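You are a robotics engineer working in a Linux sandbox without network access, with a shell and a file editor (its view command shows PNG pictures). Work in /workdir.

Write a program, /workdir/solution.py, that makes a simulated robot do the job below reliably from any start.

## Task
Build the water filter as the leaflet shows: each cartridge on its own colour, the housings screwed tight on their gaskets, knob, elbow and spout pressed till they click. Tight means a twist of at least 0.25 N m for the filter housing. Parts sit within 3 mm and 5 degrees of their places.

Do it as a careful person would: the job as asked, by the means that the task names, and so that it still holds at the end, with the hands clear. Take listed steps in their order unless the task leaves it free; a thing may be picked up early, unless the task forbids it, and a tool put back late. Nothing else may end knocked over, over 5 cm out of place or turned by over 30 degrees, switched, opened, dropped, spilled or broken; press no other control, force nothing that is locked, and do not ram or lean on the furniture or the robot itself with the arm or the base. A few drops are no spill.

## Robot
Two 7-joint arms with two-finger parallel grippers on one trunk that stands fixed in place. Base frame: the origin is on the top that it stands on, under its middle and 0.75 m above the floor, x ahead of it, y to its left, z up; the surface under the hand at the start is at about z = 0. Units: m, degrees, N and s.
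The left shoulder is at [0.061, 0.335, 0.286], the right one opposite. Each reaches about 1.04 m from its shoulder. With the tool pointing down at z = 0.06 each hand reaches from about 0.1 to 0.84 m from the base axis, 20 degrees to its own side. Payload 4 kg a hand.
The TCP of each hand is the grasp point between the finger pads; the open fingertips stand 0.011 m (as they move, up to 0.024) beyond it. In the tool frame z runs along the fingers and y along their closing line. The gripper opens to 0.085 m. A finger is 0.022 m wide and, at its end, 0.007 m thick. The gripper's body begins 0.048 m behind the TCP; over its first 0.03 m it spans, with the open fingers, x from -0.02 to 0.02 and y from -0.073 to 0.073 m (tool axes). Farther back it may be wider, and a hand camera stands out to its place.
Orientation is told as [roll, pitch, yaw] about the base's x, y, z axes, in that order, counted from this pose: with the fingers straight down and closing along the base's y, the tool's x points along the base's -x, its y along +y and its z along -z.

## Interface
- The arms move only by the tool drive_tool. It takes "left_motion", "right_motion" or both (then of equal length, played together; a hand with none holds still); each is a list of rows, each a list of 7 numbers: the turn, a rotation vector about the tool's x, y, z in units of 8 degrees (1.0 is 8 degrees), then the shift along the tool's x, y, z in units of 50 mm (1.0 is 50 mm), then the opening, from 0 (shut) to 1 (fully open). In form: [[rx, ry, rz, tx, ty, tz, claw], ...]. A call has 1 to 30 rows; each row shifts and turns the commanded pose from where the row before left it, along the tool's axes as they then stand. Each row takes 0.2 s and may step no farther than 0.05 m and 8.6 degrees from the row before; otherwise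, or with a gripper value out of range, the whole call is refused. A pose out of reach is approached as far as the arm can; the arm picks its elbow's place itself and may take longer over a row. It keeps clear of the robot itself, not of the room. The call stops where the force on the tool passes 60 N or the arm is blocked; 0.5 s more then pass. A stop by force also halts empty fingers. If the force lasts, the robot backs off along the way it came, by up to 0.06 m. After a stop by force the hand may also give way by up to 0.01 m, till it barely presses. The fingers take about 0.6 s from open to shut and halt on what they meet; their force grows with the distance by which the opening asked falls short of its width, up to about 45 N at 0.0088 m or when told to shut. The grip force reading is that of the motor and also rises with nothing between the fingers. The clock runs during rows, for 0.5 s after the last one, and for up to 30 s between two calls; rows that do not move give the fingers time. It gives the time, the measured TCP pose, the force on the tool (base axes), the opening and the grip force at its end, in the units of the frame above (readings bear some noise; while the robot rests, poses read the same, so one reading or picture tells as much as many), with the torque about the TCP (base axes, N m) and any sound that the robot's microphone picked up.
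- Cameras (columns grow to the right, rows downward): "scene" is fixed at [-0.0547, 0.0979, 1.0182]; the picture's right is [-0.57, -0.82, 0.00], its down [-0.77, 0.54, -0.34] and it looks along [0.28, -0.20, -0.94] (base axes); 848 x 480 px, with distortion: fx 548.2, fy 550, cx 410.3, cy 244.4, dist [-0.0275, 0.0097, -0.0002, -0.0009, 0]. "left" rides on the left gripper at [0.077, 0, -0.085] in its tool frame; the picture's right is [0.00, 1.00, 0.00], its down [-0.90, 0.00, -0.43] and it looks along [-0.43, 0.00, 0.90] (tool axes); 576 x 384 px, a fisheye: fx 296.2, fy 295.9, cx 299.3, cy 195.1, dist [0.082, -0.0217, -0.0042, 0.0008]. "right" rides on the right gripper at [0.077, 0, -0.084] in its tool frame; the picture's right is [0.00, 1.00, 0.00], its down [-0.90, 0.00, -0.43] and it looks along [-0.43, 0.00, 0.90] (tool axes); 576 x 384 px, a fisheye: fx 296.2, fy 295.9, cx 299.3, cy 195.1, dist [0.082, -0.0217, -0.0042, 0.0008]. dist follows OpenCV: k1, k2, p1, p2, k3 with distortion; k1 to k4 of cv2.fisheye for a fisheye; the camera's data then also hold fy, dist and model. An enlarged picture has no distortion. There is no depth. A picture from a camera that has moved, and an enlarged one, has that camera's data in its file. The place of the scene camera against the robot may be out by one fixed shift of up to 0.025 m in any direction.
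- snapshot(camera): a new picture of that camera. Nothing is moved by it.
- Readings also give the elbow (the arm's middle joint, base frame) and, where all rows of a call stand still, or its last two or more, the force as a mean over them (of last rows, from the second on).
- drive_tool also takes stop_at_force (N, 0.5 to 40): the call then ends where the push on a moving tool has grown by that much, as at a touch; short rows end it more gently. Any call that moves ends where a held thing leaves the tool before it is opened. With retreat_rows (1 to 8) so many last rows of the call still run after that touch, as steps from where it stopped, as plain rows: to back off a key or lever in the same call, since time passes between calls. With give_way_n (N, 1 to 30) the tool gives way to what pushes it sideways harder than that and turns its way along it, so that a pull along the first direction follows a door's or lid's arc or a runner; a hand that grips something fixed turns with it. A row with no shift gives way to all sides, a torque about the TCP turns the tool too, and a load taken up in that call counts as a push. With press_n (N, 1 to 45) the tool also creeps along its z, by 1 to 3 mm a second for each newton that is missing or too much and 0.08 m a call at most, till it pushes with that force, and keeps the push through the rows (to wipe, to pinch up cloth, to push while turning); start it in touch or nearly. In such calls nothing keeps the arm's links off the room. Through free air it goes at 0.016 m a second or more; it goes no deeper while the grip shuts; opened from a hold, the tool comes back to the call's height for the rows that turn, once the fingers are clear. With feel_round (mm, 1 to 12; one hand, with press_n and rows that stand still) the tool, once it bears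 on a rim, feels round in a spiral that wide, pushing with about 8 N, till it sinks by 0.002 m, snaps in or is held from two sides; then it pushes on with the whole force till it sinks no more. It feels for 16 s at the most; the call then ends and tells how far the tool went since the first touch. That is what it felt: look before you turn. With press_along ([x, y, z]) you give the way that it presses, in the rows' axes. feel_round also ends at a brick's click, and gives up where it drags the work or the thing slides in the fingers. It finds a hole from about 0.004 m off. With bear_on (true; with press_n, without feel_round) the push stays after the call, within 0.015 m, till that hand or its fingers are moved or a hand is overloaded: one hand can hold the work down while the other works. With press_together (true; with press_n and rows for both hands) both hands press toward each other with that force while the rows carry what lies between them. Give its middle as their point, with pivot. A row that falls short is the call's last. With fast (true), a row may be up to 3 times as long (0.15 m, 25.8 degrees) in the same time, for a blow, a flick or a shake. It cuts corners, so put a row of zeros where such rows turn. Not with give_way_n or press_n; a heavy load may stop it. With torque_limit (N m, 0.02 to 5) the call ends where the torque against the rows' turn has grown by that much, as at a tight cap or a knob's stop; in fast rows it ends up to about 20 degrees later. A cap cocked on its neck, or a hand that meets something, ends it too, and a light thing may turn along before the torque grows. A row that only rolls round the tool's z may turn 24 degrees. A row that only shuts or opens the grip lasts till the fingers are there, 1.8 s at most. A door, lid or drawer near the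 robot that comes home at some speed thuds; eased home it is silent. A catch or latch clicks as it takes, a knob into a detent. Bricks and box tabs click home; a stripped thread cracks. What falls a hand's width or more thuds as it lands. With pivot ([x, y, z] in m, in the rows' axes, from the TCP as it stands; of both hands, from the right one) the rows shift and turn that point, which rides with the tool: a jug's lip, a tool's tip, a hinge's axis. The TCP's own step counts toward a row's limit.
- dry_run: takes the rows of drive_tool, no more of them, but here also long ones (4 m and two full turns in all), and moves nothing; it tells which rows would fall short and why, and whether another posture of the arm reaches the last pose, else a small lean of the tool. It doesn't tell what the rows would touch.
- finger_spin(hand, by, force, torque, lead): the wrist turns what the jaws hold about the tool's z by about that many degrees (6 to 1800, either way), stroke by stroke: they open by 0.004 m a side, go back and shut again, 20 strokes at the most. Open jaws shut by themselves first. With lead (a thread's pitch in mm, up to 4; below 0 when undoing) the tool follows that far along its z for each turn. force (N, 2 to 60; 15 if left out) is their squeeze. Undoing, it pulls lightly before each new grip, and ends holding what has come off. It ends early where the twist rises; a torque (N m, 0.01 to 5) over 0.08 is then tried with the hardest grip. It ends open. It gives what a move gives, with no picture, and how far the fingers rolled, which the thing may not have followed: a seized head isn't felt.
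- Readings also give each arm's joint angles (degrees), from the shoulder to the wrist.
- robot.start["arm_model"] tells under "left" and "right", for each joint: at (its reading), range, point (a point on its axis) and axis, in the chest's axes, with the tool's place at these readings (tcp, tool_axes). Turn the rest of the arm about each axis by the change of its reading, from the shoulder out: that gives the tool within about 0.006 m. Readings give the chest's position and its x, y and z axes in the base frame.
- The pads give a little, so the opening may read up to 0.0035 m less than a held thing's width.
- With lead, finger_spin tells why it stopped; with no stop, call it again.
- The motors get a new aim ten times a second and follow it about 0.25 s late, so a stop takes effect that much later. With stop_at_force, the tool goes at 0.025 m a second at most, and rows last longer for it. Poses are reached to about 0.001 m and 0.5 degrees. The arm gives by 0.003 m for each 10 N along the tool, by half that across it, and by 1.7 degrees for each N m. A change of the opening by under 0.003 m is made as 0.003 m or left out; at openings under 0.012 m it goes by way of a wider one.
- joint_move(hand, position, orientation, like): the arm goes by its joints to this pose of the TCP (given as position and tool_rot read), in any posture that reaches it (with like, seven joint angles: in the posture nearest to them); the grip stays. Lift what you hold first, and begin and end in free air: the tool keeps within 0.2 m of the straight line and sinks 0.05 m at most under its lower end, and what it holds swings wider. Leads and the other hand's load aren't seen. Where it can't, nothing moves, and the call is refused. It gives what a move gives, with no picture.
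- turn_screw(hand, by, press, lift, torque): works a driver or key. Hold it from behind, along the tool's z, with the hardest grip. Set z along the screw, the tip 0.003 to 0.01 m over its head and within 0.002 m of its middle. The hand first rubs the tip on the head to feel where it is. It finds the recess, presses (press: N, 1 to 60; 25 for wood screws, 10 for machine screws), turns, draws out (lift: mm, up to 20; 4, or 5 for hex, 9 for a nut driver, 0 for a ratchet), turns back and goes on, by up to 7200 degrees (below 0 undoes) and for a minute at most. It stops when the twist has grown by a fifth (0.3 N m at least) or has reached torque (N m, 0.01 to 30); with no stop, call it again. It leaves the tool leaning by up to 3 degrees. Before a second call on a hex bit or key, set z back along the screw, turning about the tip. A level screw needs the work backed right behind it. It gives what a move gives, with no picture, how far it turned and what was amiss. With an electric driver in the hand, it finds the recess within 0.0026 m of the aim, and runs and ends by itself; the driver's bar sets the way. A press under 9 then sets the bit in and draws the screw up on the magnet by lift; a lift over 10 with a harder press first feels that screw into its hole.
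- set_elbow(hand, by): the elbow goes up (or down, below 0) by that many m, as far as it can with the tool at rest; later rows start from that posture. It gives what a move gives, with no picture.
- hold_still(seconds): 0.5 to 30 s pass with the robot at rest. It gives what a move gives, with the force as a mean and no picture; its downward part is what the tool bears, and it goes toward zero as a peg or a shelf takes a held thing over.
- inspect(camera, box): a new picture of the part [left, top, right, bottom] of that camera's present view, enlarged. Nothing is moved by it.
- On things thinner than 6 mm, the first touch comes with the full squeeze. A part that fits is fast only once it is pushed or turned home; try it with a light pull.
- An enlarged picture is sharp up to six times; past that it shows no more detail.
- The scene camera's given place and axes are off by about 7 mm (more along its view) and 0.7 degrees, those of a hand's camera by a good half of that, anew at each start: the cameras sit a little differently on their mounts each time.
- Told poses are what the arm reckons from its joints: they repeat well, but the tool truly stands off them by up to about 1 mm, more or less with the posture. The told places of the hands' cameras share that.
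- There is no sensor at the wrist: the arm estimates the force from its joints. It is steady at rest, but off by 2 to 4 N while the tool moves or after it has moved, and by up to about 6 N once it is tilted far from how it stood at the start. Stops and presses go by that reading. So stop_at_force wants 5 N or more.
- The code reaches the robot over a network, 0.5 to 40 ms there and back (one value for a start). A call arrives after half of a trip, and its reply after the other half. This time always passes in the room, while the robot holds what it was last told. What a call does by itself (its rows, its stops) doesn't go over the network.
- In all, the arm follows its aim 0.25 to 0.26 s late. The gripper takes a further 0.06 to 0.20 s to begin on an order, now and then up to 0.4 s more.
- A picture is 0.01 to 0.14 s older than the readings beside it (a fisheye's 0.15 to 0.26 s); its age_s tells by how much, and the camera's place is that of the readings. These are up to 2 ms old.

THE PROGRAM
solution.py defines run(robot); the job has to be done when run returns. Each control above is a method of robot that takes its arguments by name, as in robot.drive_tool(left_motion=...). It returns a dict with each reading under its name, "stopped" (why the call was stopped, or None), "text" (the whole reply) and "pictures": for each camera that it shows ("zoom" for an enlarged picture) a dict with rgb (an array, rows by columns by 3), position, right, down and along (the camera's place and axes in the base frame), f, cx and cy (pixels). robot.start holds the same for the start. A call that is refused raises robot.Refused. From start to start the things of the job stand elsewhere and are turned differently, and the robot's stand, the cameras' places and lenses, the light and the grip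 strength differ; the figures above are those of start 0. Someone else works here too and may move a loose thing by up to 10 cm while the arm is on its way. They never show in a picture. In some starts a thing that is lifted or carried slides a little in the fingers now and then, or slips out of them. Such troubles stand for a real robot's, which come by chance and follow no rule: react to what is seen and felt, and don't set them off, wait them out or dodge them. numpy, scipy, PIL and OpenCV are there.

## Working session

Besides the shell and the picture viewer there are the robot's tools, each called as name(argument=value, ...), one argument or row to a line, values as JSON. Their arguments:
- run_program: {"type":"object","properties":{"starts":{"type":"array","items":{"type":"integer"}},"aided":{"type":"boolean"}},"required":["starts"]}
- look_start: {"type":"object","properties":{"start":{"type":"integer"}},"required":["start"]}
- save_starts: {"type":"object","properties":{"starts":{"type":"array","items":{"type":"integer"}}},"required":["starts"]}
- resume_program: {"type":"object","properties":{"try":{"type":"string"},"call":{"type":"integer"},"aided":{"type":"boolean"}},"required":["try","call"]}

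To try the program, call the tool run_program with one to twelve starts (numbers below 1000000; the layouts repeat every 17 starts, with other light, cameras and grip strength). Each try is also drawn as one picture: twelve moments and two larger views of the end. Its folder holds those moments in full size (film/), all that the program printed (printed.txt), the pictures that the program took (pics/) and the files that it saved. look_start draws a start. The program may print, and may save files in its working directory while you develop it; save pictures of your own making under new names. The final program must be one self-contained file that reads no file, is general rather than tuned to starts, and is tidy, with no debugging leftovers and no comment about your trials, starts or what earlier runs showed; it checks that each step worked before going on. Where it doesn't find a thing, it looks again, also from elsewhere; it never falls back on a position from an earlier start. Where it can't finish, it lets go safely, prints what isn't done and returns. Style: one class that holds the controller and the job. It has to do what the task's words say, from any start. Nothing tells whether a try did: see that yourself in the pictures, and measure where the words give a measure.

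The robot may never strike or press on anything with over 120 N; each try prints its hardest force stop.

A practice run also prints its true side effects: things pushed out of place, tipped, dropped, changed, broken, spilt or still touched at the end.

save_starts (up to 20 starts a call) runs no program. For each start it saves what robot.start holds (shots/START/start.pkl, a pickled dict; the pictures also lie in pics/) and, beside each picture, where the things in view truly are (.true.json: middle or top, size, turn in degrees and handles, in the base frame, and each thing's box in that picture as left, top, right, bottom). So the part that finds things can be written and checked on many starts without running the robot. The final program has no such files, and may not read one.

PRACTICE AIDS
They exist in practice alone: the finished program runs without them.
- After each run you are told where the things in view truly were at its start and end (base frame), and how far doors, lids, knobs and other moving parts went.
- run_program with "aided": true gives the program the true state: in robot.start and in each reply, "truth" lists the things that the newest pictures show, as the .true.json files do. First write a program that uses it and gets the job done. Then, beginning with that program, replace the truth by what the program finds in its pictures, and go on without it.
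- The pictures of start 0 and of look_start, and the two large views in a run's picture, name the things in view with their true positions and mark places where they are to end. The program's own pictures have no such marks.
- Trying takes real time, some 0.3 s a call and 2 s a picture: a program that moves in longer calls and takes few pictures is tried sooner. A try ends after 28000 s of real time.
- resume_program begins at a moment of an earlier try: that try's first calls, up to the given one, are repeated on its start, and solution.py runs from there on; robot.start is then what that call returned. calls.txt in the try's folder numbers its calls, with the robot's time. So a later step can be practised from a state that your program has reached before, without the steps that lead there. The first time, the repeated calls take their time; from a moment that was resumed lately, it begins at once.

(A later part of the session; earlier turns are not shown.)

View /workdir/pics/a.png

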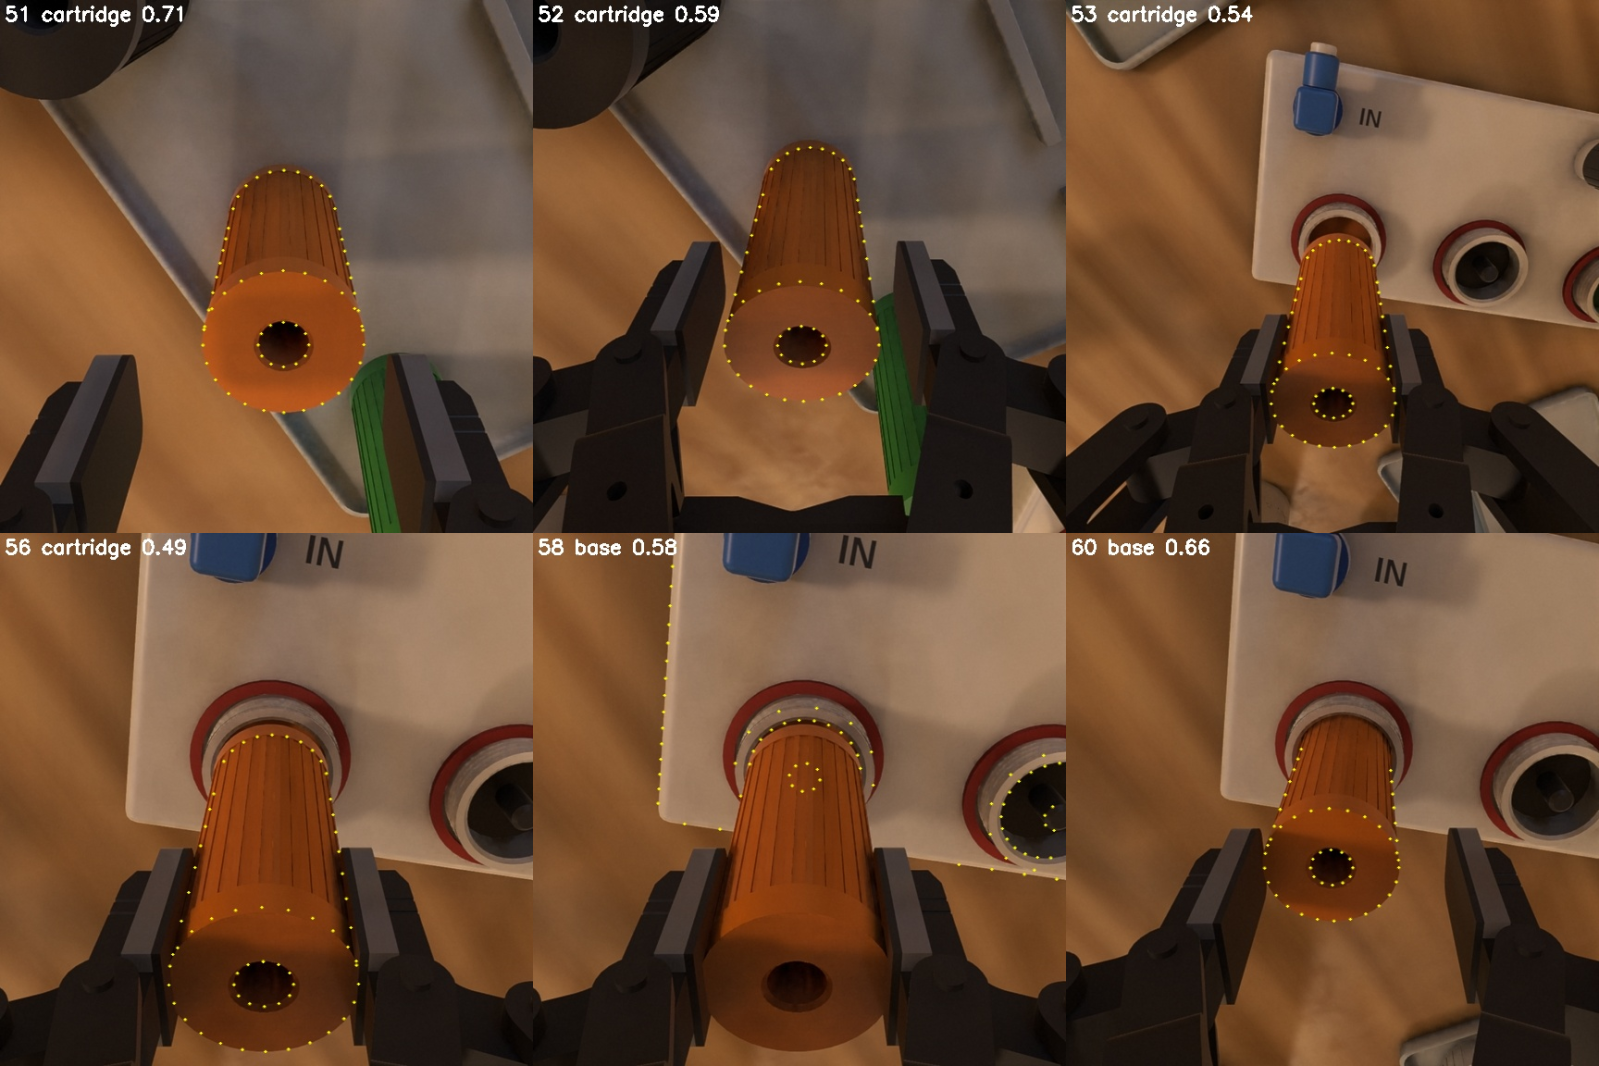

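```bash
cd /workdir && wc -l src/*.py dev/* 2>/dev/null; cat src/a_geom.py src/b_wire.py
```

```text
   196 src/a_geom.py
   238 src/b_wire.py
   205 src/c_parts.py
    32 src/d_space.py
   688 src/e_job.py
    29 dev/cal.py
    63 dev/core0.py
    70 dev/debug.py
    35 dev/det.py
    13 dev/e1.py
    21 dev/e2.py
    35 dev/e3.py
    48 dev/e4.py
    26 dev/e5.py
     7 dev/ed.py
    15 dev/fing.py
     5 dev/fits.py
    21 dev/g1.py
    34 dev/g2.py
     3 dev/lg.sh
    56 dev/lib0.py
    49 dev/lib1.py
     5 dev/mk.sh
     8 dev/mock0.py
    13 dev/mont.py
    10 dev/mounts.pkl
    34 dev/plan.py
     2 dev/r.sh
    11 dev/t1.py
    16 dev/t2.py
    23 dev/t3.py
     3 dev/things0.pkl
     2 dev/things11.pkl
     4 dev/things15.pkl
     4 dev/things18.pkl
     2 dev/things21.pkl
     4 dev/things26.pkl
     0 dev/things29.pkl
     6 dev/things8.pkl
    57 dev/tools.py
    63 dev/vis.py
     9 dev/x1.py
     3 dev/x2.npy
    18 dev/x2.py
  2186 total
"""Builds the water filter of the leaflet with two arms and their hand cameras.

Things are found by matching wire models to the edges in enlarged pictures. Each grasp is planned
for reach and clearance at both ends, and each part is measured in the fingers before it is fitted.
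Poses are 4 x 4 matrices, lengths are in m and angles in degrees.
"""
from itertools import groupby, permutations, product
from types import SimpleNamespace as Record

import cv2
import numpy as np
from scipy.spatial import cKDTree
from scipy.spatial.transform import Rotation

inv, norm = np.linalg.inv, np.linalg.norm
X, Y, Z = np.eye(3)
HANDS = ("left", "right")


# ---------------------------------------------------------------- geometry

def shift(x=0.0, y=0.0, z=0.0):
    """Translations; the arguments may be arrays."""
    xyz = np.stack(np.broadcast_arrays(x, y, z), -1)
    pose = np.tile(np.eye(4), xyz.shape[:-1] + (1, 1))
    pose[..., :3, 3] = xyz
    return pose


def turn(axis, degrees):
    """Rotations about an axis; the angle may be an array."""
    vectors = np.radians(degrees)[..., None] * np.asarray(axis, float)
    pose = np.tile(np.eye(4), vectors.shape[:-1] + (1, 1))
    pose[..., :3, :3] = Rotation.from_rotvec(vectors.reshape(-1, 3)).as_matrix().reshape(vectors.shape + (3,))
    return pose


def frame(position, axes):
    pose = shift(*position)
    pose[:3, :3] = axes
    return pose


def moved(pose, step):
    """The pose shifted by step[:3] and turned about its own origin by the rotation vector step[3:]."""
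    return frame(pose[:3, 3] + step[:3], Rotation.from_rotvec(step[3:]).as_matrix() @ pose[:3, :3])


def apply(pose, points):
    return np.asarray(points, float) @ np.swapaxes(pose[..., :3, :3], -1, -2) + (
        pose[..., None, :3, 3] if np.ndim(points) > 1 else pose[..., :3, 3])


def rotation_between(a, b):
    """The rotation vector, in degrees and in a's axes, that turns a into b."""
    return Rotation.from_matrix(a[:3, :3].T @ b[:3, :3]).as_rotvec(degrees=True)


def distance(a, b):
    return norm(a[..., :3, 3] - b[..., :3, 3], axis=-1)


def lean(pose):
    """The angle between a pose's z axis and the vertical."""
    return np.degrees(np.arccos(np.clip(pose[..., 2, 2], -1, 1)))


def heading(vector):
    return np.degrees(np.arctan2(vector[..., 1], vector[..., 0]))


def raised(pose, level):
    return shift(z=np.maximum(level - pose[..., 2, 3], 0)) @ pose


def wrap(degrees):
    return (degrees + 180) % 360 - 180


DOWN = turn(Y, 180)


# ---------------------------------------------------------------- arm kinematics

def arm_layout(model, chest):
    """Shoulder place, link lengths and joint senses, from the arm stretched out at zero angles."""
    pose, points, axes = chest, [], []
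    for point, axis, at in zip(model["point"], model["axis"], model["at"]):
        points.append(apply(pose, point))
        axes.append(pose[:3, :3] @ axis)
        pose = pose @ shift(*point) @ turn(np.array(axis) / norm(axis), -at) @ inv(shift(*point))
    heights = [points[1][2], points[3][2], points[5][2], apply(pose, model["tcp"])[2]]
    return Record(shoulder=np.array([*points[0][:2], heights[0]]), links=np.diff(heights),
                  sense=np.sign([axis[2 - i % 2] for i, axis in enumerate(axes)]),
                  limits=np.array(model["range"], float))


def arm_forward(arm, joints):
    """The elbow, wrist and tool poses at these joint angles."""
    angles = np.moveaxis(np.asarray(joints) * arm.sense, -1, 0)
    elbow = shift(*arm.shoulder) @ turn(Z, angles[0]) @ turn(Y, angles[1]) @ shift(z=arm.links[0])
    wrist = elbow @ turn(Z, angles[2]) @ turn(Y, angles[3]) @ shift(z=arm.links[1])
    tool = wrist @ turn(Z, angles[4]) @ turn(Y, angles[5]) @ shift(z=arm.links[2]) @ turn(Z, angles[6] + 180)
    return elbow, wrist, tool


def euler_angles(pose):
    """The turns about z, y and z again that make up a rotation."""
    return np.stack([heading(pose[..., :3, 2]), lean(pose), heading(pose[..., 2, :2] * [-1, 1])], -1)


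def arm_inverse(arm, tool, swivel=0):
    """Joint angles for tool poses, with the elbow up or swung aside by swivel.

    Also tells by how many degrees they keep off limits and singularities.
    """
    upper, fore, hand = arm.links
    span = tool[..., :3, 3] - hand * tool[..., :3, 2] - arm.shoulder
    length, radius = norm(span, axis=-1), norm(span[..., :2], axis=-1)
    bend = np.arccos(np.clip((length ** 2 - upper ** 2 - fore ** 2) / (2 * upper * fore), -1, 1))
    lift = np.arctan2(radius, span[..., 2]) - np.arctan2(fore * np.sin(bend), upper + fore * np.cos(bend))
    bend, lift = np.degrees(bend), np.degrees(lift)
    upper_arm = turn(span / length[..., None], swivel) @ turn(Z, heading(span)) @ turn(Y, lift)
    shoulder = euler_angles(upper_arm)
    shoulder = np.where(abs(shoulder[..., 2:]) > 90, wrap(shoulder * [1, -1, 1] + [180, 0, 180]), shoulder)
    wrist = euler_angles(np.swapaxes(upper_arm @ turn(Y, bend), -1, -2) @ tool @ turn(Z, 180))
    joints = np.concatenate([shoulder, bend[..., None], wrist], -1) * arm.sense
    room = np.minimum(joints - arm.limits[:, 0], arm.limits[:, 1] - joints) - [25, 0, 0, 0, 50, 0, 12]
    return joints, np.minimum(room.min(-1), np.minimum(bend - 20, wrist[..., 1] - 4))


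def posture(arm, tools):
    """For coming down on tool poses: the cost of the best posture, infinite if there is none, and its swivel."""
    swivels, costs = np.array([0, 30, -30]), []
    for swivel in swivels:
        joints, room = arm_inverse(arm, np.array([raised(tools, level) for level in (0, 0.14, 0.28)]), swivel)
        cost = np.maximum(15 - room.min(0), 0) / 8 + 1.5 * (abs(joints[..., 6]).max(0) / 150) ** 4 + abs(swivel) / 25
        costs.append(np.where((room.min(0) > 0) & (np.ptp(joints, axis=0).max(-1) < 60), cost, np.inf))
    return np.min(costs, axis=0), swivels[np.argmin(costs, axis=0)]


def tuck(arm, joints, level):
    """These joint angles, but with the hand drawn in toward the shoulder and pointing down."""
    near = arm_inverse(arm, shift(arm.shoulder[0] + 0.3, arm.shoulder[1], max(level, 0.3)) @ DOWN)[0]
    return np.where(np.arange(7) % 2, near, joints)


def fingertip(opening):
    """How far the fingertips stand beyond the TCP at this opening."""
    return np.sqrt(0.0571 ** 2 - (opening / 2 - 0.0049) ** 2) - 0.0325


# ---------------------------------------------------------------- pictures

def make_view(picture, camera):
    """An enlarged (pinhole) picture. Its veil holds, for each pixel, the depth beyond which nothing shows."""
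    rgb = picture["rgb"].astype(np.float32)
    log = np.log(cv2.GaussianBlur(rgb, (0, 0), 0.9) + 0.25 * rgb.mean() + 1)
    veil = np.pad(np.full(np.subtract(rgb.shape[:2], 6), 9, np.float32), 3)
    return Record(rgb=rgb, log=log, veil=veil, maps={}, camera=camera, f=picture["f"],
                  centre=np.array([picture["cx"], picture["cy"]]))


def hide_behind(view, pose, pieces):
    """Adds convex pieces to the view's veil."""
    for piece in pieces:
        depth = apply(inv(view.camera) @ pose, piece)[:, 2]
        if depth.min() > 0.02:
            outline = cv2.convexHull(pixels(view, apply(pose, piece)).astype(np.int32))
            covered = cv2.fillConvexPoly(np.zeros(view.veil.shape, np.uint8), outline, 1) > 0
            view.veil[covered] = np.minimum(view.veil[covered], depth.max() + 0.002)


def camera_pose(picture):
    axes = np.array([picture["right"], picture["down"], picture["along"]]).T
    return frame(picture["position"], Rotation.from_matrix(axes).as_matrix())


def pixels(view, points):
    local = apply(inv(view.camera), points)
    return view.centre + view.f * local[..., :2] / np.maximum(local[..., 2:], 1e-3)


def in_picture(view, points, beyond=0.0):
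    return (abs(pixels(view, points) / len(view.veil) - 0.5) < 0.5 + beyond).all(-1)


def sample(image, at):
    at = at.astype(np.float32)
    return cv2.remap(image, at[..., 0], at[..., 1], cv2.INTER_LINEAR, borderMode=cv2.BORDER_REPLICATE)


def colour_at(view, points):
    """The median colour at some points, as two hues and a lightly weighted brightness."""
    red, green, blue = np.log(np.median(sample(view.rgb, pixels(view, points)[None])[0], axis=0) + 8)
    return np.array([red - green, blue - green, 0.3 * green])


# ---------------------------------------------------------------- wire models
# A model has one row per edge point: place, tangent, the normals of the two faces that meet there,
# and a radius. A row without faces always shows.
# A row with a radius stands for the outline of a rounded edge or tube about that place.

SHOWS = 0.2  # the least score of a thing that is looked at from near by


def wire(places, tangents, face_a, face_b, radius):
    rows = np.column_stack(np.broadcast_arrays(places, tangents, face_a, face_b))
    return np.vstack([np.column_stack([rows, np.full(len(rows), r)]) for r in np.unique([radius, -radius])])


def ring(z, radius, up=1, out=1, count=24, rounding=0.0):
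    """A circle about z, between a flat face that looks up or down and a wall that looks out or in."""
    radial = turn(Z, np.arange(count) * 360 / count)[:, :3, 0]
    return wire(z * Z + radius * radial, np.cross(Z, radial), up * Z, out * radial, rounding)


def edge(a, b, face_a, face_b, count=8, rounding=0.0):
    a, way = np.array(a, float), np.subtract(b, a)
    return wire(a + np.outer(np.arange(0.5, count) / count, way), way / norm(way), face_a, face_b, rounding)


def tube(a, b, radius, count=8):
    return edge(a, b, 0 * Z, 0 * Z, count, radius)


def rectangle(x, y, z, up=1, count=8, rounding=0.0):
    """The four level edges of a block with these half widths."""
    return np.vstack([placed(turn(Z, 90 * k), edge((a, -b, z), (a, b, z), up * Z, X, count, rounding))
                      for k, (a, b) in enumerate(2 * [(x, y), (y, x)])])


def placed(pose, *models):
    model = np.vstack(models)
    model[:, :3] = apply(pose, model[:, :3])
    model[:, 3:12] = (model[:, 3:12].reshape(-1, 3) @ pose[:3, :3].T).reshape(-1, 9)
    return model


def project(view, model, poses):
    """How a model's points show in a view, for poses in the camera's frame."""
    model, poses = model.astype(poses.dtype), poses.reshape(-1, 4, 4)
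    back, origin = poses[:, :3, :3].transpose(0, 2, 1), poses[:, None, :3, 3]
    points, tangents = model[:, :3] @ back + origin, model[:, 3:6] @ back
    eye = -(origin @ poses[:, :3, :3])[:, 0]
    seen = np.zeros(points.shape[:2], bool)
    for normals in (model[:, 6:9], model[:, 9:12]):
        seen |= eye @ normals.T > (model[:, :3] * normals).sum(1)
    seen |= ~model[:, 6:12].any(1)
    rounded = model[:, 12] != 0
    if rounded.any():
        side = np.cross(tangents[:, rounded], points[:, rounded])
        size = np.sqrt(np.maximum((side * side).sum(-1) - model[rounded, 12] ** 2, 1e-8))
        side *= (np.sign(model[rounded, 12]) / size)[..., None]
        points[:, rounded] += side * abs(model[rounded, 12:])
        side = side @ poses[:, :3, :3]
        seen[:, rounded] = np.minimum(*((side * model[rounded, k:k + 3]).sum(-1) for k in (6, 9))) > -0.05
    depth = np.maximum(points[..., 2], 0.01)
    flat = points[..., :2] / depth[..., None]
    at = flat * view.f + view.centre.astype(poses.dtype)
    height, width = view.rgb.shape[:2]
    cells = (np.clip(at[..., 1] + 0.5, 0, height - 1).astype(np.int32) * width
             + np.clip(at[..., 0] + 0.5, 0, width - 1).astype(np.int32))
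    return Record(at=at, tangents=tangents[..., :2] - flat * tangents[..., 2:], depth=depth, cells=cells,
                  facing=seen, seen=seen & (depth < view.veil.take(cells)))


def nearest_edges(view, at, normals, span):
    """Along each normal, the offset in pixels of the best edge within span, and how distinct it is (0 to 1)."""
    steps = np.arange(-np.ceil(span) - 1.5, np.ceil(span) + 2, 0.5)
    lines = at[:, None] + steps[:, None] * normals[:, None]
    aside = (normals[:, ::-1] * [1.5, -1.5])[:, None]
    profile = sum(sample(view.log, lines + k * aside) for k in (-1, 0, 1)) / 3
    slope = norm(profile[:, 2:] - profile[:, :-2], axis=2)
    before, peak, after, steps = slope[:, :-2], slope[:, 1:-1], slope[:, 2:], steps[2:-2]
    merit = (peak >= before) * (peak > after) * np.minimum(peak, 0.12) * np.exp(-(steps / span) ** 2)
    best = np.arange(len(at)), merit.argmax(1)
    bulge = np.minimum(before - 2 * peak + after, -1e-9)[best]
    offsets = steps[best[1]] + 0.25 * (before - after)[best] / bulge
    return offsets, (merit[best] > 0) * np.clip((peak[best] - 0.012) / 0.025, 0, 1)


def adjust(sights, place, sigma, spans):
    """Fits unknowns to the edges in pictures.

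    sights lists pairs of view and model; place(unknowns) gives each model's pose in its camera's frame;
    sigma tells how far each unknown may stray from zero; spans are the search widths, round by round.
    """
    sigma = np.maximum(np.asarray(sigma, float), 1e-7)
    unknowns = np.zeros(len(sigma))
    for span in spans:
        poses = np.array([place(unknowns + step) for step in 1e-6 * np.eye(len(sigma) + 1, len(sigma), -1)])
        slopes, offsets, weights, widths = [], [], [], []
        for index, (view, model) in enumerate(sights):
            shown = project(view, model, poses[:, index])
            use = np.flatnonzero(shown.seen[0])
            if len(use) < 8:
                continue
            at, tangents = shown.at[:, use], shown.tangents[0, use]
            normals = tangents[:, ::-1] * [1, -1] / (norm(tangents, axis=1, keepdims=True) + 1e-9)
            width = max(np.broadcast_to(span, len(sights))[index] * view.f / np.median(shown.depth[0, use]), 2.0)
            offset, weight = nearest_edges(view, at[0], normals, width)
            slopes.append(((at[1:] - at[0]) * normals).sum(-1).T / 1e-6)
            offsets.append(offset)
            weights.append(weight)
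            widths.append(np.full(len(use), width))
        if not slopes:
            break
        slopes, offsets, weights, widths = map(np.concatenate, (slopes, offsets, weights, widths))
        step = np.zeros(len(sigma))
        for part in (1, 0.7, 0.5, 0.35, 0.25, 0.25):
            trust = weights / (1 + ((offsets - slopes @ step) / (part * widths)) ** 2) ** 2 / (0.4 * widths) ** 2
            step = np.linalg.solve(slopes.T @ (trust[:, None] * slopes) + np.diag(sigma ** -2),
                                   slopes.T @ (trust * offsets) - unknowns / sigma ** 2)
        unknowns += step
    return unknowns


def edge_map(view, reach):
    """For twelve directions, how much more than its surroundings each pixel lies near an edge that runs so."""
    if "gaps" not in view.maps:
        dx, dy = (cv2.Sobel(view.log, cv2.CV_32F, k, 1 - k, scale=125) for k in (1, 0))
        along = np.degrees(np.arctan2(2 * (dx * dy).sum(2), (dx * dx - dy * dy).sum(2))) / 2 + 90
        on_edge = cv2.Canny(dx.astype(np.int16), dy.astype(np.int16), 22, 40, L2gradient=True) > 0
        view.maps["gaps"] = [cv2.distanceTransform(np.uint8(~(on_edge & (abs(wrap(2 * (along - angle))) < 34))),
                                                   cv2.DIST_L2, 3) for angle in np.arange(7.5, 180, 15)]
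    if reach not in view.maps:
        near = [np.maximum(1 - (gap / reach) ** 2, 0) for gap in view.maps["gaps"]]
        view.maps[reach] = np.array([layer - cv2.blur(layer, (6 * reach + 25,) * 2) for layer in near])
    return view.maps[reach]


def bare_room(view):
    """For each pixel, how many pixels away the nearest marked edge or the picture's border is."""
    smooth = cv2.GaussianBlur(view.log, (0, 0), 1)
    slope = norm([cv2.Sobel(smooth, cv2.CV_32F, k, 1 - k, scale=1 / 8) for k in (1, 0)], axis=0).max(2)
    return cv2.distanceTransform(np.uint8((slope < 0.035) & (view.veil > 1)), cv2.DIST_L2, 5)


def match(views, model, poses, slack, gain=None, share=0.8):
    """For many poses, the mean gain of the model's points: by default, for lying within slack of an edge.

    Where less than this share of the points is in sight, the rest of the share counts as missed.
    """
    poses = poses.reshape(-1, 4, 4)
    middles = apply(poses, model[:, :3].mean(0))
    hits, count, whole = np.zeros((3, len(poses)))
    for view in views:
        inside = np.flatnonzero(in_picture(view, middles, 0.1))
        if not len(inside):
            continue
        reach = int(np.clip(slack * view.f / np.median(norm(middles[inside] - view.camera[:3, 3], axis=1)), 2, 30))
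        for batch in np.array_split(inside, 1 + len(inside) * len(model) // 50000):
            shown = project(view, model, (inv(view.camera) @ poses[batch]).astype(np.float32))
            if gain:
                gains = gain(view, shown)
            else:
                way = np.arctan2(shown.tangents[..., 1], shown.tangents[..., 0]) * (12 / np.pi) + 24
                gains = edge_map(view, reach).take(way.astype(np.int32) % 12 * view.veil.size + shown.cells)
            hits[batch] += (shown.seen * gains).sum(1)
            count[batch] += shown.seen.sum(1)
            whole[batch] = np.maximum(whole[batch], shown.facing.sum(1))
    return hits / np.maximum(count, share * whole + 0.01)


def contrast(weights, need, *pairs, leans=(0, 180)):
    """A test that a mix of log red, green and blue is higher by need on one model than on its partner.

    Poses that lean otherwise than given pass untested.
    """
    model = np.vstack([pair[side] for side in (0, 1) for pair in pairs])

    def gain(view, shown):
        if weights not in view.maps:
            view.maps[weights] = view.log @ np.float32(weights)
        inner, outer = np.split(view.maps[weights].take(shown.cells), 2, axis=1)
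        shown.seen, shown.facing = (np.logical_and(*np.split(mask, 2, axis=1)) for mask in (shown.seen, shown.facing))
        return np.clip((inner - outer) / need, -0.5, 1)

    def test(views, poses):
        poses = poses.reshape(-1, 4, 4)
        scores, due = np.ones(len(poses)), (lean(poses) >= leans[0]) & (lean(poses) <= leans[1])
        scores[due] = match(views, model, poses[due], 0, gain)
        return scores

    return test


def outline(kind, pose=None):
    """A part's wire model. Its stem is left out where it stands upright, and so in a holder or port."""
    return kind.wires if pose is not None and lean(pose) < 30 else np.vstack([kind.wires, *kind.stem])


def likeness(views, kind, pose):
    """How well the pictures show the part at this pose."""
    painted = np.prod([np.clip(1.3 * test(views, pose)[0], 0, 1) for test in kind.contrasts])
    return match(views, outline(kind, pose), pose, 0.002)[0] * painted


def refine(views, model, pose, sigma, span, pivot=None):
    """The pose, fitted to the edges. It may stray by sigma: three lengths, and three angles about the pivot."""
    pivot = shift(*(model[:, :3].mean(0) if pivot is None else pivot))

    def pose_at(step):
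        return moved(pose @ pivot, step) @ inv(pivot)

    return pose_at(adjust([(view, model) for view in views],
                          lambda step: [inv(view.camera) @ pose_at(step) for view in views],
                          [*sigma[:3], *np.radians(sigma[3:])], np.geomspace(span, 0.0005, 7)))


def best_fit(view, model, poses, sigma, pivot=None):
    """The likeliest of some poses, refined, and its score."""
    poses = poses.reshape(-1, 4, 4)
    if not len(model):
        return 0, poses[0]
    pose = refine([view], model, poses[match([view], model, poses, 0.002, share=0.3).argmax()], sigma, 0.002, pivot)
    return match([view], model, pose, 0.001, share=0.3)[0], pose


def search(views, kind, poses):
    """The distinct likely poses of a part, starting from a grid of poses, as (score, pose) with the best first."""
    model, sigma = outline(kind, poses[0]), (0.01, 0.01, 0.003, kind.play[1] / 4, kind.play[2] / 4, 10)
    for test in kind.contrasts:
        poses = poses[test(views, poses) > 0.3]
    for every, keep in ((7, 20000), (1, 1500)):
        poses = poses[np.argsort(-match(views, model[::every], poses, kind.step))[:keep]]
    found = []
    while len(poses) and len(found) < 14:
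        pose = refine(views, model, poses[0], sigma, 1.2 * kind.step)
        found.append((likeness(views, kind, pose), pose))
        alike = poses[:, :3, 2 if kind.round else 1] @ poses[0, :3, 2 if kind.round else 1] > 0.8
        poses = poses[~(alike & (distance(poses, poses[0]) < 0.02))]
    return sorted(found, key=lambda entry: -entry[0])
```

```bash
cd /workdir && cat src/c_parts.py src/d_space.py
```

```text
# ---------------------------------------------------------------- the parts and the gripper
# A part's frame has its origin under its foot and z along its axis. Nose and nozzle point along y.

NECKS = [shift(x, -0.028) for x in (-0.088, 0.0, 0.088)]
INLET, STEM, OUTLET = shift(-0.110, 0.042), shift(0.044, 0.042), shift(0.110, 0.042)
DECK, RIM = 0.030, 0.046
THREAD_START, PITCH = 0.042, 0.003
FULL_OPENING, FINGER_ROOM = 0.085, 0.014


def lattice(low, high, step=0.003):
    axes = [np.linspace(a, b, 1 + int(np.ceil(abs(b - a) / step))) for a, b in zip(low, high)]
    return np.stack(np.meshgrid(*axes), -1).reshape(-1, 3)


def rod(radius, low, high, step=0.003):
    points = lattice((-radius, -radius, low), (radius, radius, high), step)
    points[:, :2] *= radius / np.maximum(norm(points[:, :2], axis=1, keepdims=True), radius)
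    return points


def gripper_pieces(opening):
    """The hand as convex clouds of points, in the tool frame: four for each finger, then its body."""
    inner, tip = opening / 2, fingertip(opening)
    swing = np.degrees(np.arctan2(inner - 0.0049, tip + 0.0325))
    knuckle = apply(shift(y=0.0306, z=-0.083) @ turn(X, 41.2 - swing), (0, 0.0315, -0.0041))
    link = np.linspace(knuckle, (0, inner + 0.0257, tip - 0.051), 6)[:, None]
    finger = [lattice((-0.011, inner, tip - 0.005), (0.011, inner + 0.007, tip), 0.008),
              lattice((-0.011, inner, tip - 0.038), (0.011, inner + 0.013, tip - 0.005), 0.012),
              lattice((-0.018, inner + 0.006, tip - 0.055), (0.018, inner + 0.026, tip - 0.042), 0.014),
              (link + lattice((-0.014, -0.007, 0), (0.014, 0.007, 0.005), 0.014)).reshape(-1, 3)]
    body = [lattice((-0.021, -0.045, -0.095), (0.021, 0.045, -0.049), 0.012),
            lattice((0.035, -0.018, -0.125), (0.103, 0.018, -0.08), 0.015),
            lattice((0.04, -0.05, -0.19), (0.095, 0.05, -0.135), 0.03),
            rod(0.04, -0.15, -0.08, 0.018), rod(0.05, -0.33, -0.15, 0.03)]
    return finger + [piece * [1, -1, 1] for piece in finger] + body


def grasps(width, lows, pitches, spins, offset=0.0):
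    """Tool poses in a part's frame, a row of spins for each style. The pads end at the height low.

    A round part may be put down in another spin than it was taken in; for others each spin is a style of its own.
    """
    poses = np.array([shift(y=offset, z=low + 0.008 * np.cos(tilt) + 0.011 * abs(np.sin(tilt))) @ turn(Z, spins)
                      @ turn(Y, np.degrees(tilt)) @ DOWN @ shift(z=0.008 - fingertip(width))
                      for low in lows for tilt in np.radians(pitches)])
    return Record(width=width, poses=poses if spins is ROUND else poses.reshape(-1, 1, 4, 4))


def finger_wires():
    """The edges of the fully open finger pads that a hand's own camera sees."""
    lines = [((0.011, 0.049, -0.025), (0.011, 0.049, 0.006)), ((0.011, 0.0439, -0.025), (0.011, 0.0439, 0.006)),
             ((-0.011, 0.0425, -0.02), (-0.011, 0.0425, 0.006)), ((-0.006, 0.0425, 0.0111), (0.006, 0.0425, 0.0111)),
             ((0.011, 0.0444, -0.0264), (0.011, 0.0485, -0.0264)), ((0.0098, 0.044, 0.00926), (0.0098, 0.048, 0.00926))]
    pad = np.vstack([edge(a, b, X, X, 12) for a, b in lines])
    return [placed(np.diag([1, -1, 1, 1]), pad), pad]


def base_wires():
    necks = [placed(neck, ring(0.045, 0.0186, out=-1), ring(0.0462, 0.0233, count=12), ring(0.0488, 0.0051, count=8))
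             for neck in NECKS]
    return np.vstack([*necks, rectangle(0.136, 0.061, 0.026, count=20, rounding=0.004),
                      placed(INLET, ring(0.046, 0.0119, count=16)), placed(STEM, ring(0.043, 0.0103, count=8)),
                      placed(OUTLET, ring(0.0485, 0.013, count=8), ring(0.0467, 0.0073, count=8))])


def elbow_wires():
    corner = edge((0.007, 0.007, 0.0204), (0.007, 0.007, 0.0364), X, Y, 6, 0.002)
    nose = placed(shift(z=0.0292) @ turn(X, -90), tube((0, 0, 0.010), (0, 0, 0.021), 0.0074, 6),
                  ring(0.0215, 0.0074, count=16), ring(0.0256, 0.005, count=12))
    return np.vstack([nose, *(placed(turn(Z, 90 * k), corner) for k in range(4)),
                      rectangle(0.007, 0.007, 0.0364, 1, 6, 0.002), rectangle(0.007, 0.007, 0.0204, -1, 6, 0.002)])


def spout_wires():
    bends = apply(shift(y=0.025, z=0.110) @ turn(X, np.arange(0, -181, -30)), (0, -0.025, 0))
    return np.vstack([tube((0, 0, 0.022), (0, 0, 0.047), 0.0095, 6), ring(0.0485, 0.0095, count=16),
                      tube((0, 0, 0.052), bends[0], 0.0044, 12),
                      *(tube(a, b, 0.0044, 3) for a, b in zip(bends, bends[1:]))])


def housing_wires():
    return np.vstack([ring(0, 0.028, up=-1), ring(0, 0.0245, -1, 0), ring(0.016, 0.028, up=0),
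                      tube((0, 0, 0.002), (0, 0, 0.072), 0.0277, 10), ring(0.0961, 0.0243, rounding=0.0034)])


def lying(height, *turns):
    return [shift(z=height) @ turn(axis, angle) for axis, angle in turns]


def part(name, wires, pieces, rests, grasps=(), **traits):
    """A kind of part.

    The first usual of its rests are how it is laid out. It is searched for on a grid of this step, is taken for
    found above the score sure, and may stray by play in height and tilt. The open fingers leave room, the shut
    ones are asked to squeeze. Hover, mouth and home are heights of its foot over its seat: where it is lined up,
    where it enters and where it ends. A part that snaps in is pushed on its top.
    """
    for family in grasps:
        points = apply(inv(family.poses[:, 0]), np.vstack(pieces))
        cramped = ((abs(points[..., 0]) < 0.024) & (points[..., 2] < -0.045)).any(-1)
        family.cramp = np.where(cramped, np.inf, 0)[:, None]
    defaults = dict(count=1, round=True, stem=[], contrasts=[], usual=1, step=0.004, play=(0.002, 2, 2),
                    room=FINGER_ROOM, squeeze=0, hover=0.08, mouth=RIM, home=DECK, snaps=False)
    return Record(name=name, wires=wires, pieces=pieces, rests=rests, grasps=grasps, **{**defaults, **traits})


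ROUND, ACROSS = np.arange(0, 360, 10), np.array([90, 270])
UPRIGHT = shift()
LIGHT, DARK, RED, BLUE = (0.3, 0.4, 0.3), (-0.3, -0.4, -0.3), (1, -1, 0), (-1, 0, 1)
FINGERS = finger_wires()
BASE = part(
    "base", base_wires(), rests=[UPRIGHT], round=False, step=0.008, sure=0.4, play=(0.001, 0.15, 0.15),
    contrasts=[contrast(DARK, 0.4, *((placed(neck, ring(0.04, 0.009, count=2)), placed(neck, ring(DECK, 0.04, count=2)))
                                     for neck in NECKS)),
               contrast(BLUE, 0.3, [placed(INLET, ring(RIM, r, count=4)) for r in (0.0095, 0.022)])],
    pieces=[lattice((-0.14, -0.065, 0), (0.14, 0.065, DECK)), apply(STEM, rod(0.0105, DECK, 0.056)),
            *(apply(neck, rod(0.024, DECK, 0.05)) for neck in NECKS),
            *(apply(neck @ turn(Z, way), lattice((0.01, -0.006, 0.042), (0.0225, 0.006, RIM), 0.02))
              for neck in NECKS for way in range(0, 360, 30)),
            *(apply(port, rod(0.0135, DECK, 0.05)) for port in (INLET, OUTLET))])
ELBOW = part(
    "elbow", elbow_wires(), stem=[tube((0, 0, 0.002), (0, 0, 0.011), 0.006, 5), ring(0, 0.006, up=-1, count=20)],
    rests=[UPRIGHT, *lying(0.009, (Y, 90), (Y, -90), (X, 90)), *lying(0.038, (Y, 180))], round=False, sure=0.33,
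    contrasts=[contrast(BLUE, 0.3, [tube((0, -0.005, 0.029), (0, 0.019, 0.029), r, 2) for r in (0.003, 0.018)])],
    pieces=[rod(0.006, 0, 0.018), lattice((-0.009, -0.009, 0.018), (0.009, 0.026, 0.038))],
    grasps=[grasps(0.018, [0.021], np.arange(-54, 55, 3), ACROSS),
            grasps(0.0346, [0.021], np.arange(-54, 55, 3), ACROSS - 90, offset=0.0083)],
    hover=0.075, snaps=True, top=0.038)
KNOB = part(
    "knob", np.vstack([ring(0.0205, 0.0119, rounding=0.001), ring(0, 0.013, up=-1),
                       tube((0, 0, 0.002), (0, 0, 0.018), 0.013, 5)]),
    rests=[UPRIGHT, *lying(0.013, (Y, 90))], sure=0.4,
    contrasts=[contrast(DARK, 0.3, [ring(0.011, r, 0, 0, 6) for r in (0.007, 0.024)])],
    pieces=[rod(0.013, 0, 0.022)], grasps=[grasps(0.026, [0.008], np.arange(-54, 55, 6), ROUND)],
    hover=0.085, mouth=0.056, home=0.042, snaps=True, top=0.022)
GASKET = part(
    "gasket", np.vstack([ring(0.0015 + up * 0.0013, 0.0264 + out * 0.0019, up, out, 36, 0.0002)
                         for up in (1, -1) for out in (1, -1)]),
    count=3, rests=[shift(z=0.008), UPRIGHT], sure=0.3, play=(0.002, 5, 5),
    contrasts=[contrast(RED, 0.25, [ring(0.002, r, 0, 0, 8) for r in (0.0264, 0.035)])],
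    pieces=[rod(0.0285, 0, 0.003)], room=0.0065, squeeze=0.0035,
    grasps=[Record(width=0.0065, poses=turn(Z, ROUND[None]) @ shift(y=0.0252, z=0.0246) @ DOWN)])
CARTRIDGE = part(
    "cartridge", np.vstack([ring(0.085, 0.0175), ring(0.085, 0.0055, out=0, count=12), ring(0, 0.0175, up=-1),
                            tube((0, 0, 0.002), (0, 0, 0.083), 0.0175)]),
    count=3, rests=[UPRIGHT, *lying(0.0175, (Y, 90))], sure=0.45,
    pieces=[rod(0.0175, 0, 0.05), rod(0.0175, 0.05, 0.085)],
    grasps=[grasps(0.035, [0.052], np.arange(-136, 137, 8), ROUND)], mouth=0.049)
HOUSING = part(
    "housing", housing_wires(), count=3, rests=[UPRIGHT, *lying(0.028, (Y, 90))], usual=2, step=0.005, sure=0.3,
    contrasts=[contrast(LIGHT, 0.2, [ring(0.1, r, out=0, count=8) for r in (0.019, 0.036)], leans=(0, 45)),
               contrast(LIGHT, 0.2, [ring(z, 0.028, 0, count=9) for z in (0.009, 0.03)], leans=(45, 180)),
               contrast(BLUE, 0.1, [tube((0, 0, 0.015), (0, 0, 0.07), r, 3) for r in (0.017, 0.038)], leans=(45, 180))],
    pieces=[rod(0.028, 0, 0.06), rod(0.028, 0.06, 0.1)],
    grasps=[grasps(0.0553, [0.07, 0.052, 0.03], np.arange(-136, 137, 8), ROUND)], hover=0.135, home=0.033)
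SPOUT = part(
    "spout", spout_wires(), stem=[], rests=[turn(X, -3), *lying(0.0095, (Y, 92.5), (Y, -92.5))],
    round=False, step=0.005, sure=0.28,
    pieces=[rod(0.0095, 0, 0.049), rod(0.0045, 0.049, 0.11), lattice((-0.0045, -0.0045, 0.11), (0.0045, 0.0545, 0.14))],
    grasps=[grasps(0.009, [0.072], np.arange(-48, 49, 3), ACROSS, offset=0.004)], mouth=0.049, snaps=True, top=0.1394)
PARTS = (HOUSING, GASKET, CARTRIDGE, KNOB, ELBOW, SPOUT)
HOLDER = Record(pieces=[rod(0.013, 0, 0.017)])
COLUMN = Record(pieces=[rod(0.052, z, z + 0.04, 0.004) for z in np.arange(0, 0.35, 0.04)])


def body(kind, pose):
    return apply(pose, np.vstack(kind.pieces))


def middle(kind, pose):
    corners = np.vstack([(piece.min(0), piece.max(0)) for piece in kind.pieces])
    return apply(pose, (corners.min(0) + corners.max(0)) / 2)


def clashes(kind, pose, things):
    """Whether the part would reach well into one of the things."""
    core = apply(pose, np.vstack([(piece[::7] + piece.mean(0)) / 2 for piece in kind.pieces]))
    for thing in things:
        apart = norm(middle(thing.kind, thing.pose) - middle(kind, pose))
        if apart < 0.25 and cKDTree(core).query(body(thing.kind, thing.pose))[0].min() < 0.003:
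            if kind is not GASKET or thing.kind is not BASE:
                return True
        if apart < 0.015 and thing.kind is kind:
            return True
    return False


def rest_poses(kind, rests, places, step):
    """The part in each of these ways of resting, with its middle over each place and turned all ways."""
    poses = []
    for rest in rests:
        centred = shift(*-middle(kind, rest)[:2]) @ rest
        size = norm(apply(centred, kind.wires[:, :3])[:, :2], axis=1).max()
        count = 1 if kind.round and lean(rest) % 180 == 0 else 8 + int(4.5 * size / step)
        poses.append(shift(*places.T)[:, None] @ (turn(Z, np.arange(count) * 360 / count) @ centred))
    return np.concatenate([batch.reshape(-1, 4, 4) for batch in poses])


def new_thing(kind, pose):
    """A thing on the table. Its grip is its pose in the hand that holds it, its seat its pose on the base."""
    return Record(kind=kind, pose=pose, origin=pose, hand=None, width=None, grip=None, seat=None, colour=None,
                  fast=False)


# ---------------------------------------------------------------- the work space

CELL, GRID_CORNER, GRID_SIZE = 0.002, np.array([-0.5, -1.1]), (700, 900)
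MARGINS, PENALTIES = (0.003, 0.006, 0.012, 0.03), (np.inf, 3, 1, 0.2)
TRAY_RIM = 0.012
RESTS = {"left": shift(0.46, 0.42, 0.42) @ turn(Z, 190) @ DOWN, "right": shift(0.0, -0.63, 0.38) @ turn(Z, 80) @ DOWN}
STATIONS = np.array([(0.30, -0.40, 0), (0.24, -0.58, 0), (0.28, 0.17, 0), (0.08, -0.58, 0), (0.34, -0.14, 0),
                     (0.45, -0.5, 0), (0.2, 0.0, 0)])


def cells(points):
    index = np.clip((points[..., :2] - GRID_CORNER) / CELL + 0.5, 0, np.subtract(GRID_SIZE, 1)).astype(int)
    return index[..., 0], index[..., 1]


def surroundings(front, middle_y):
    """A height map of what is kept off: the camera pole, the wall, and the leaflet that leans back from x = front."""
    x, y = np.indices(GRID_SIZE) * CELL + GRID_CORNER[:, None, None]
    heights = np.where((x > front) & (abs(y - middle_y) < 0.31), 1.4 * (x - front), -1)
    heights[(x > 0.67) | (np.hypot(x, y) < 0.05)] = 1
    return heights.astype(np.float32)


def hand_cloud(width):
    """Points all over a hand, with its fingers both on a thing of this width and off it."""
    return np.vstack(gripper_pieces(min(width + FINGER_ROOM, FULL_OPENING)) + gripper_pieces(width)[:8])


def nearer_hand(place):
    return "left" if place[1] > -0.25 else "right"
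```

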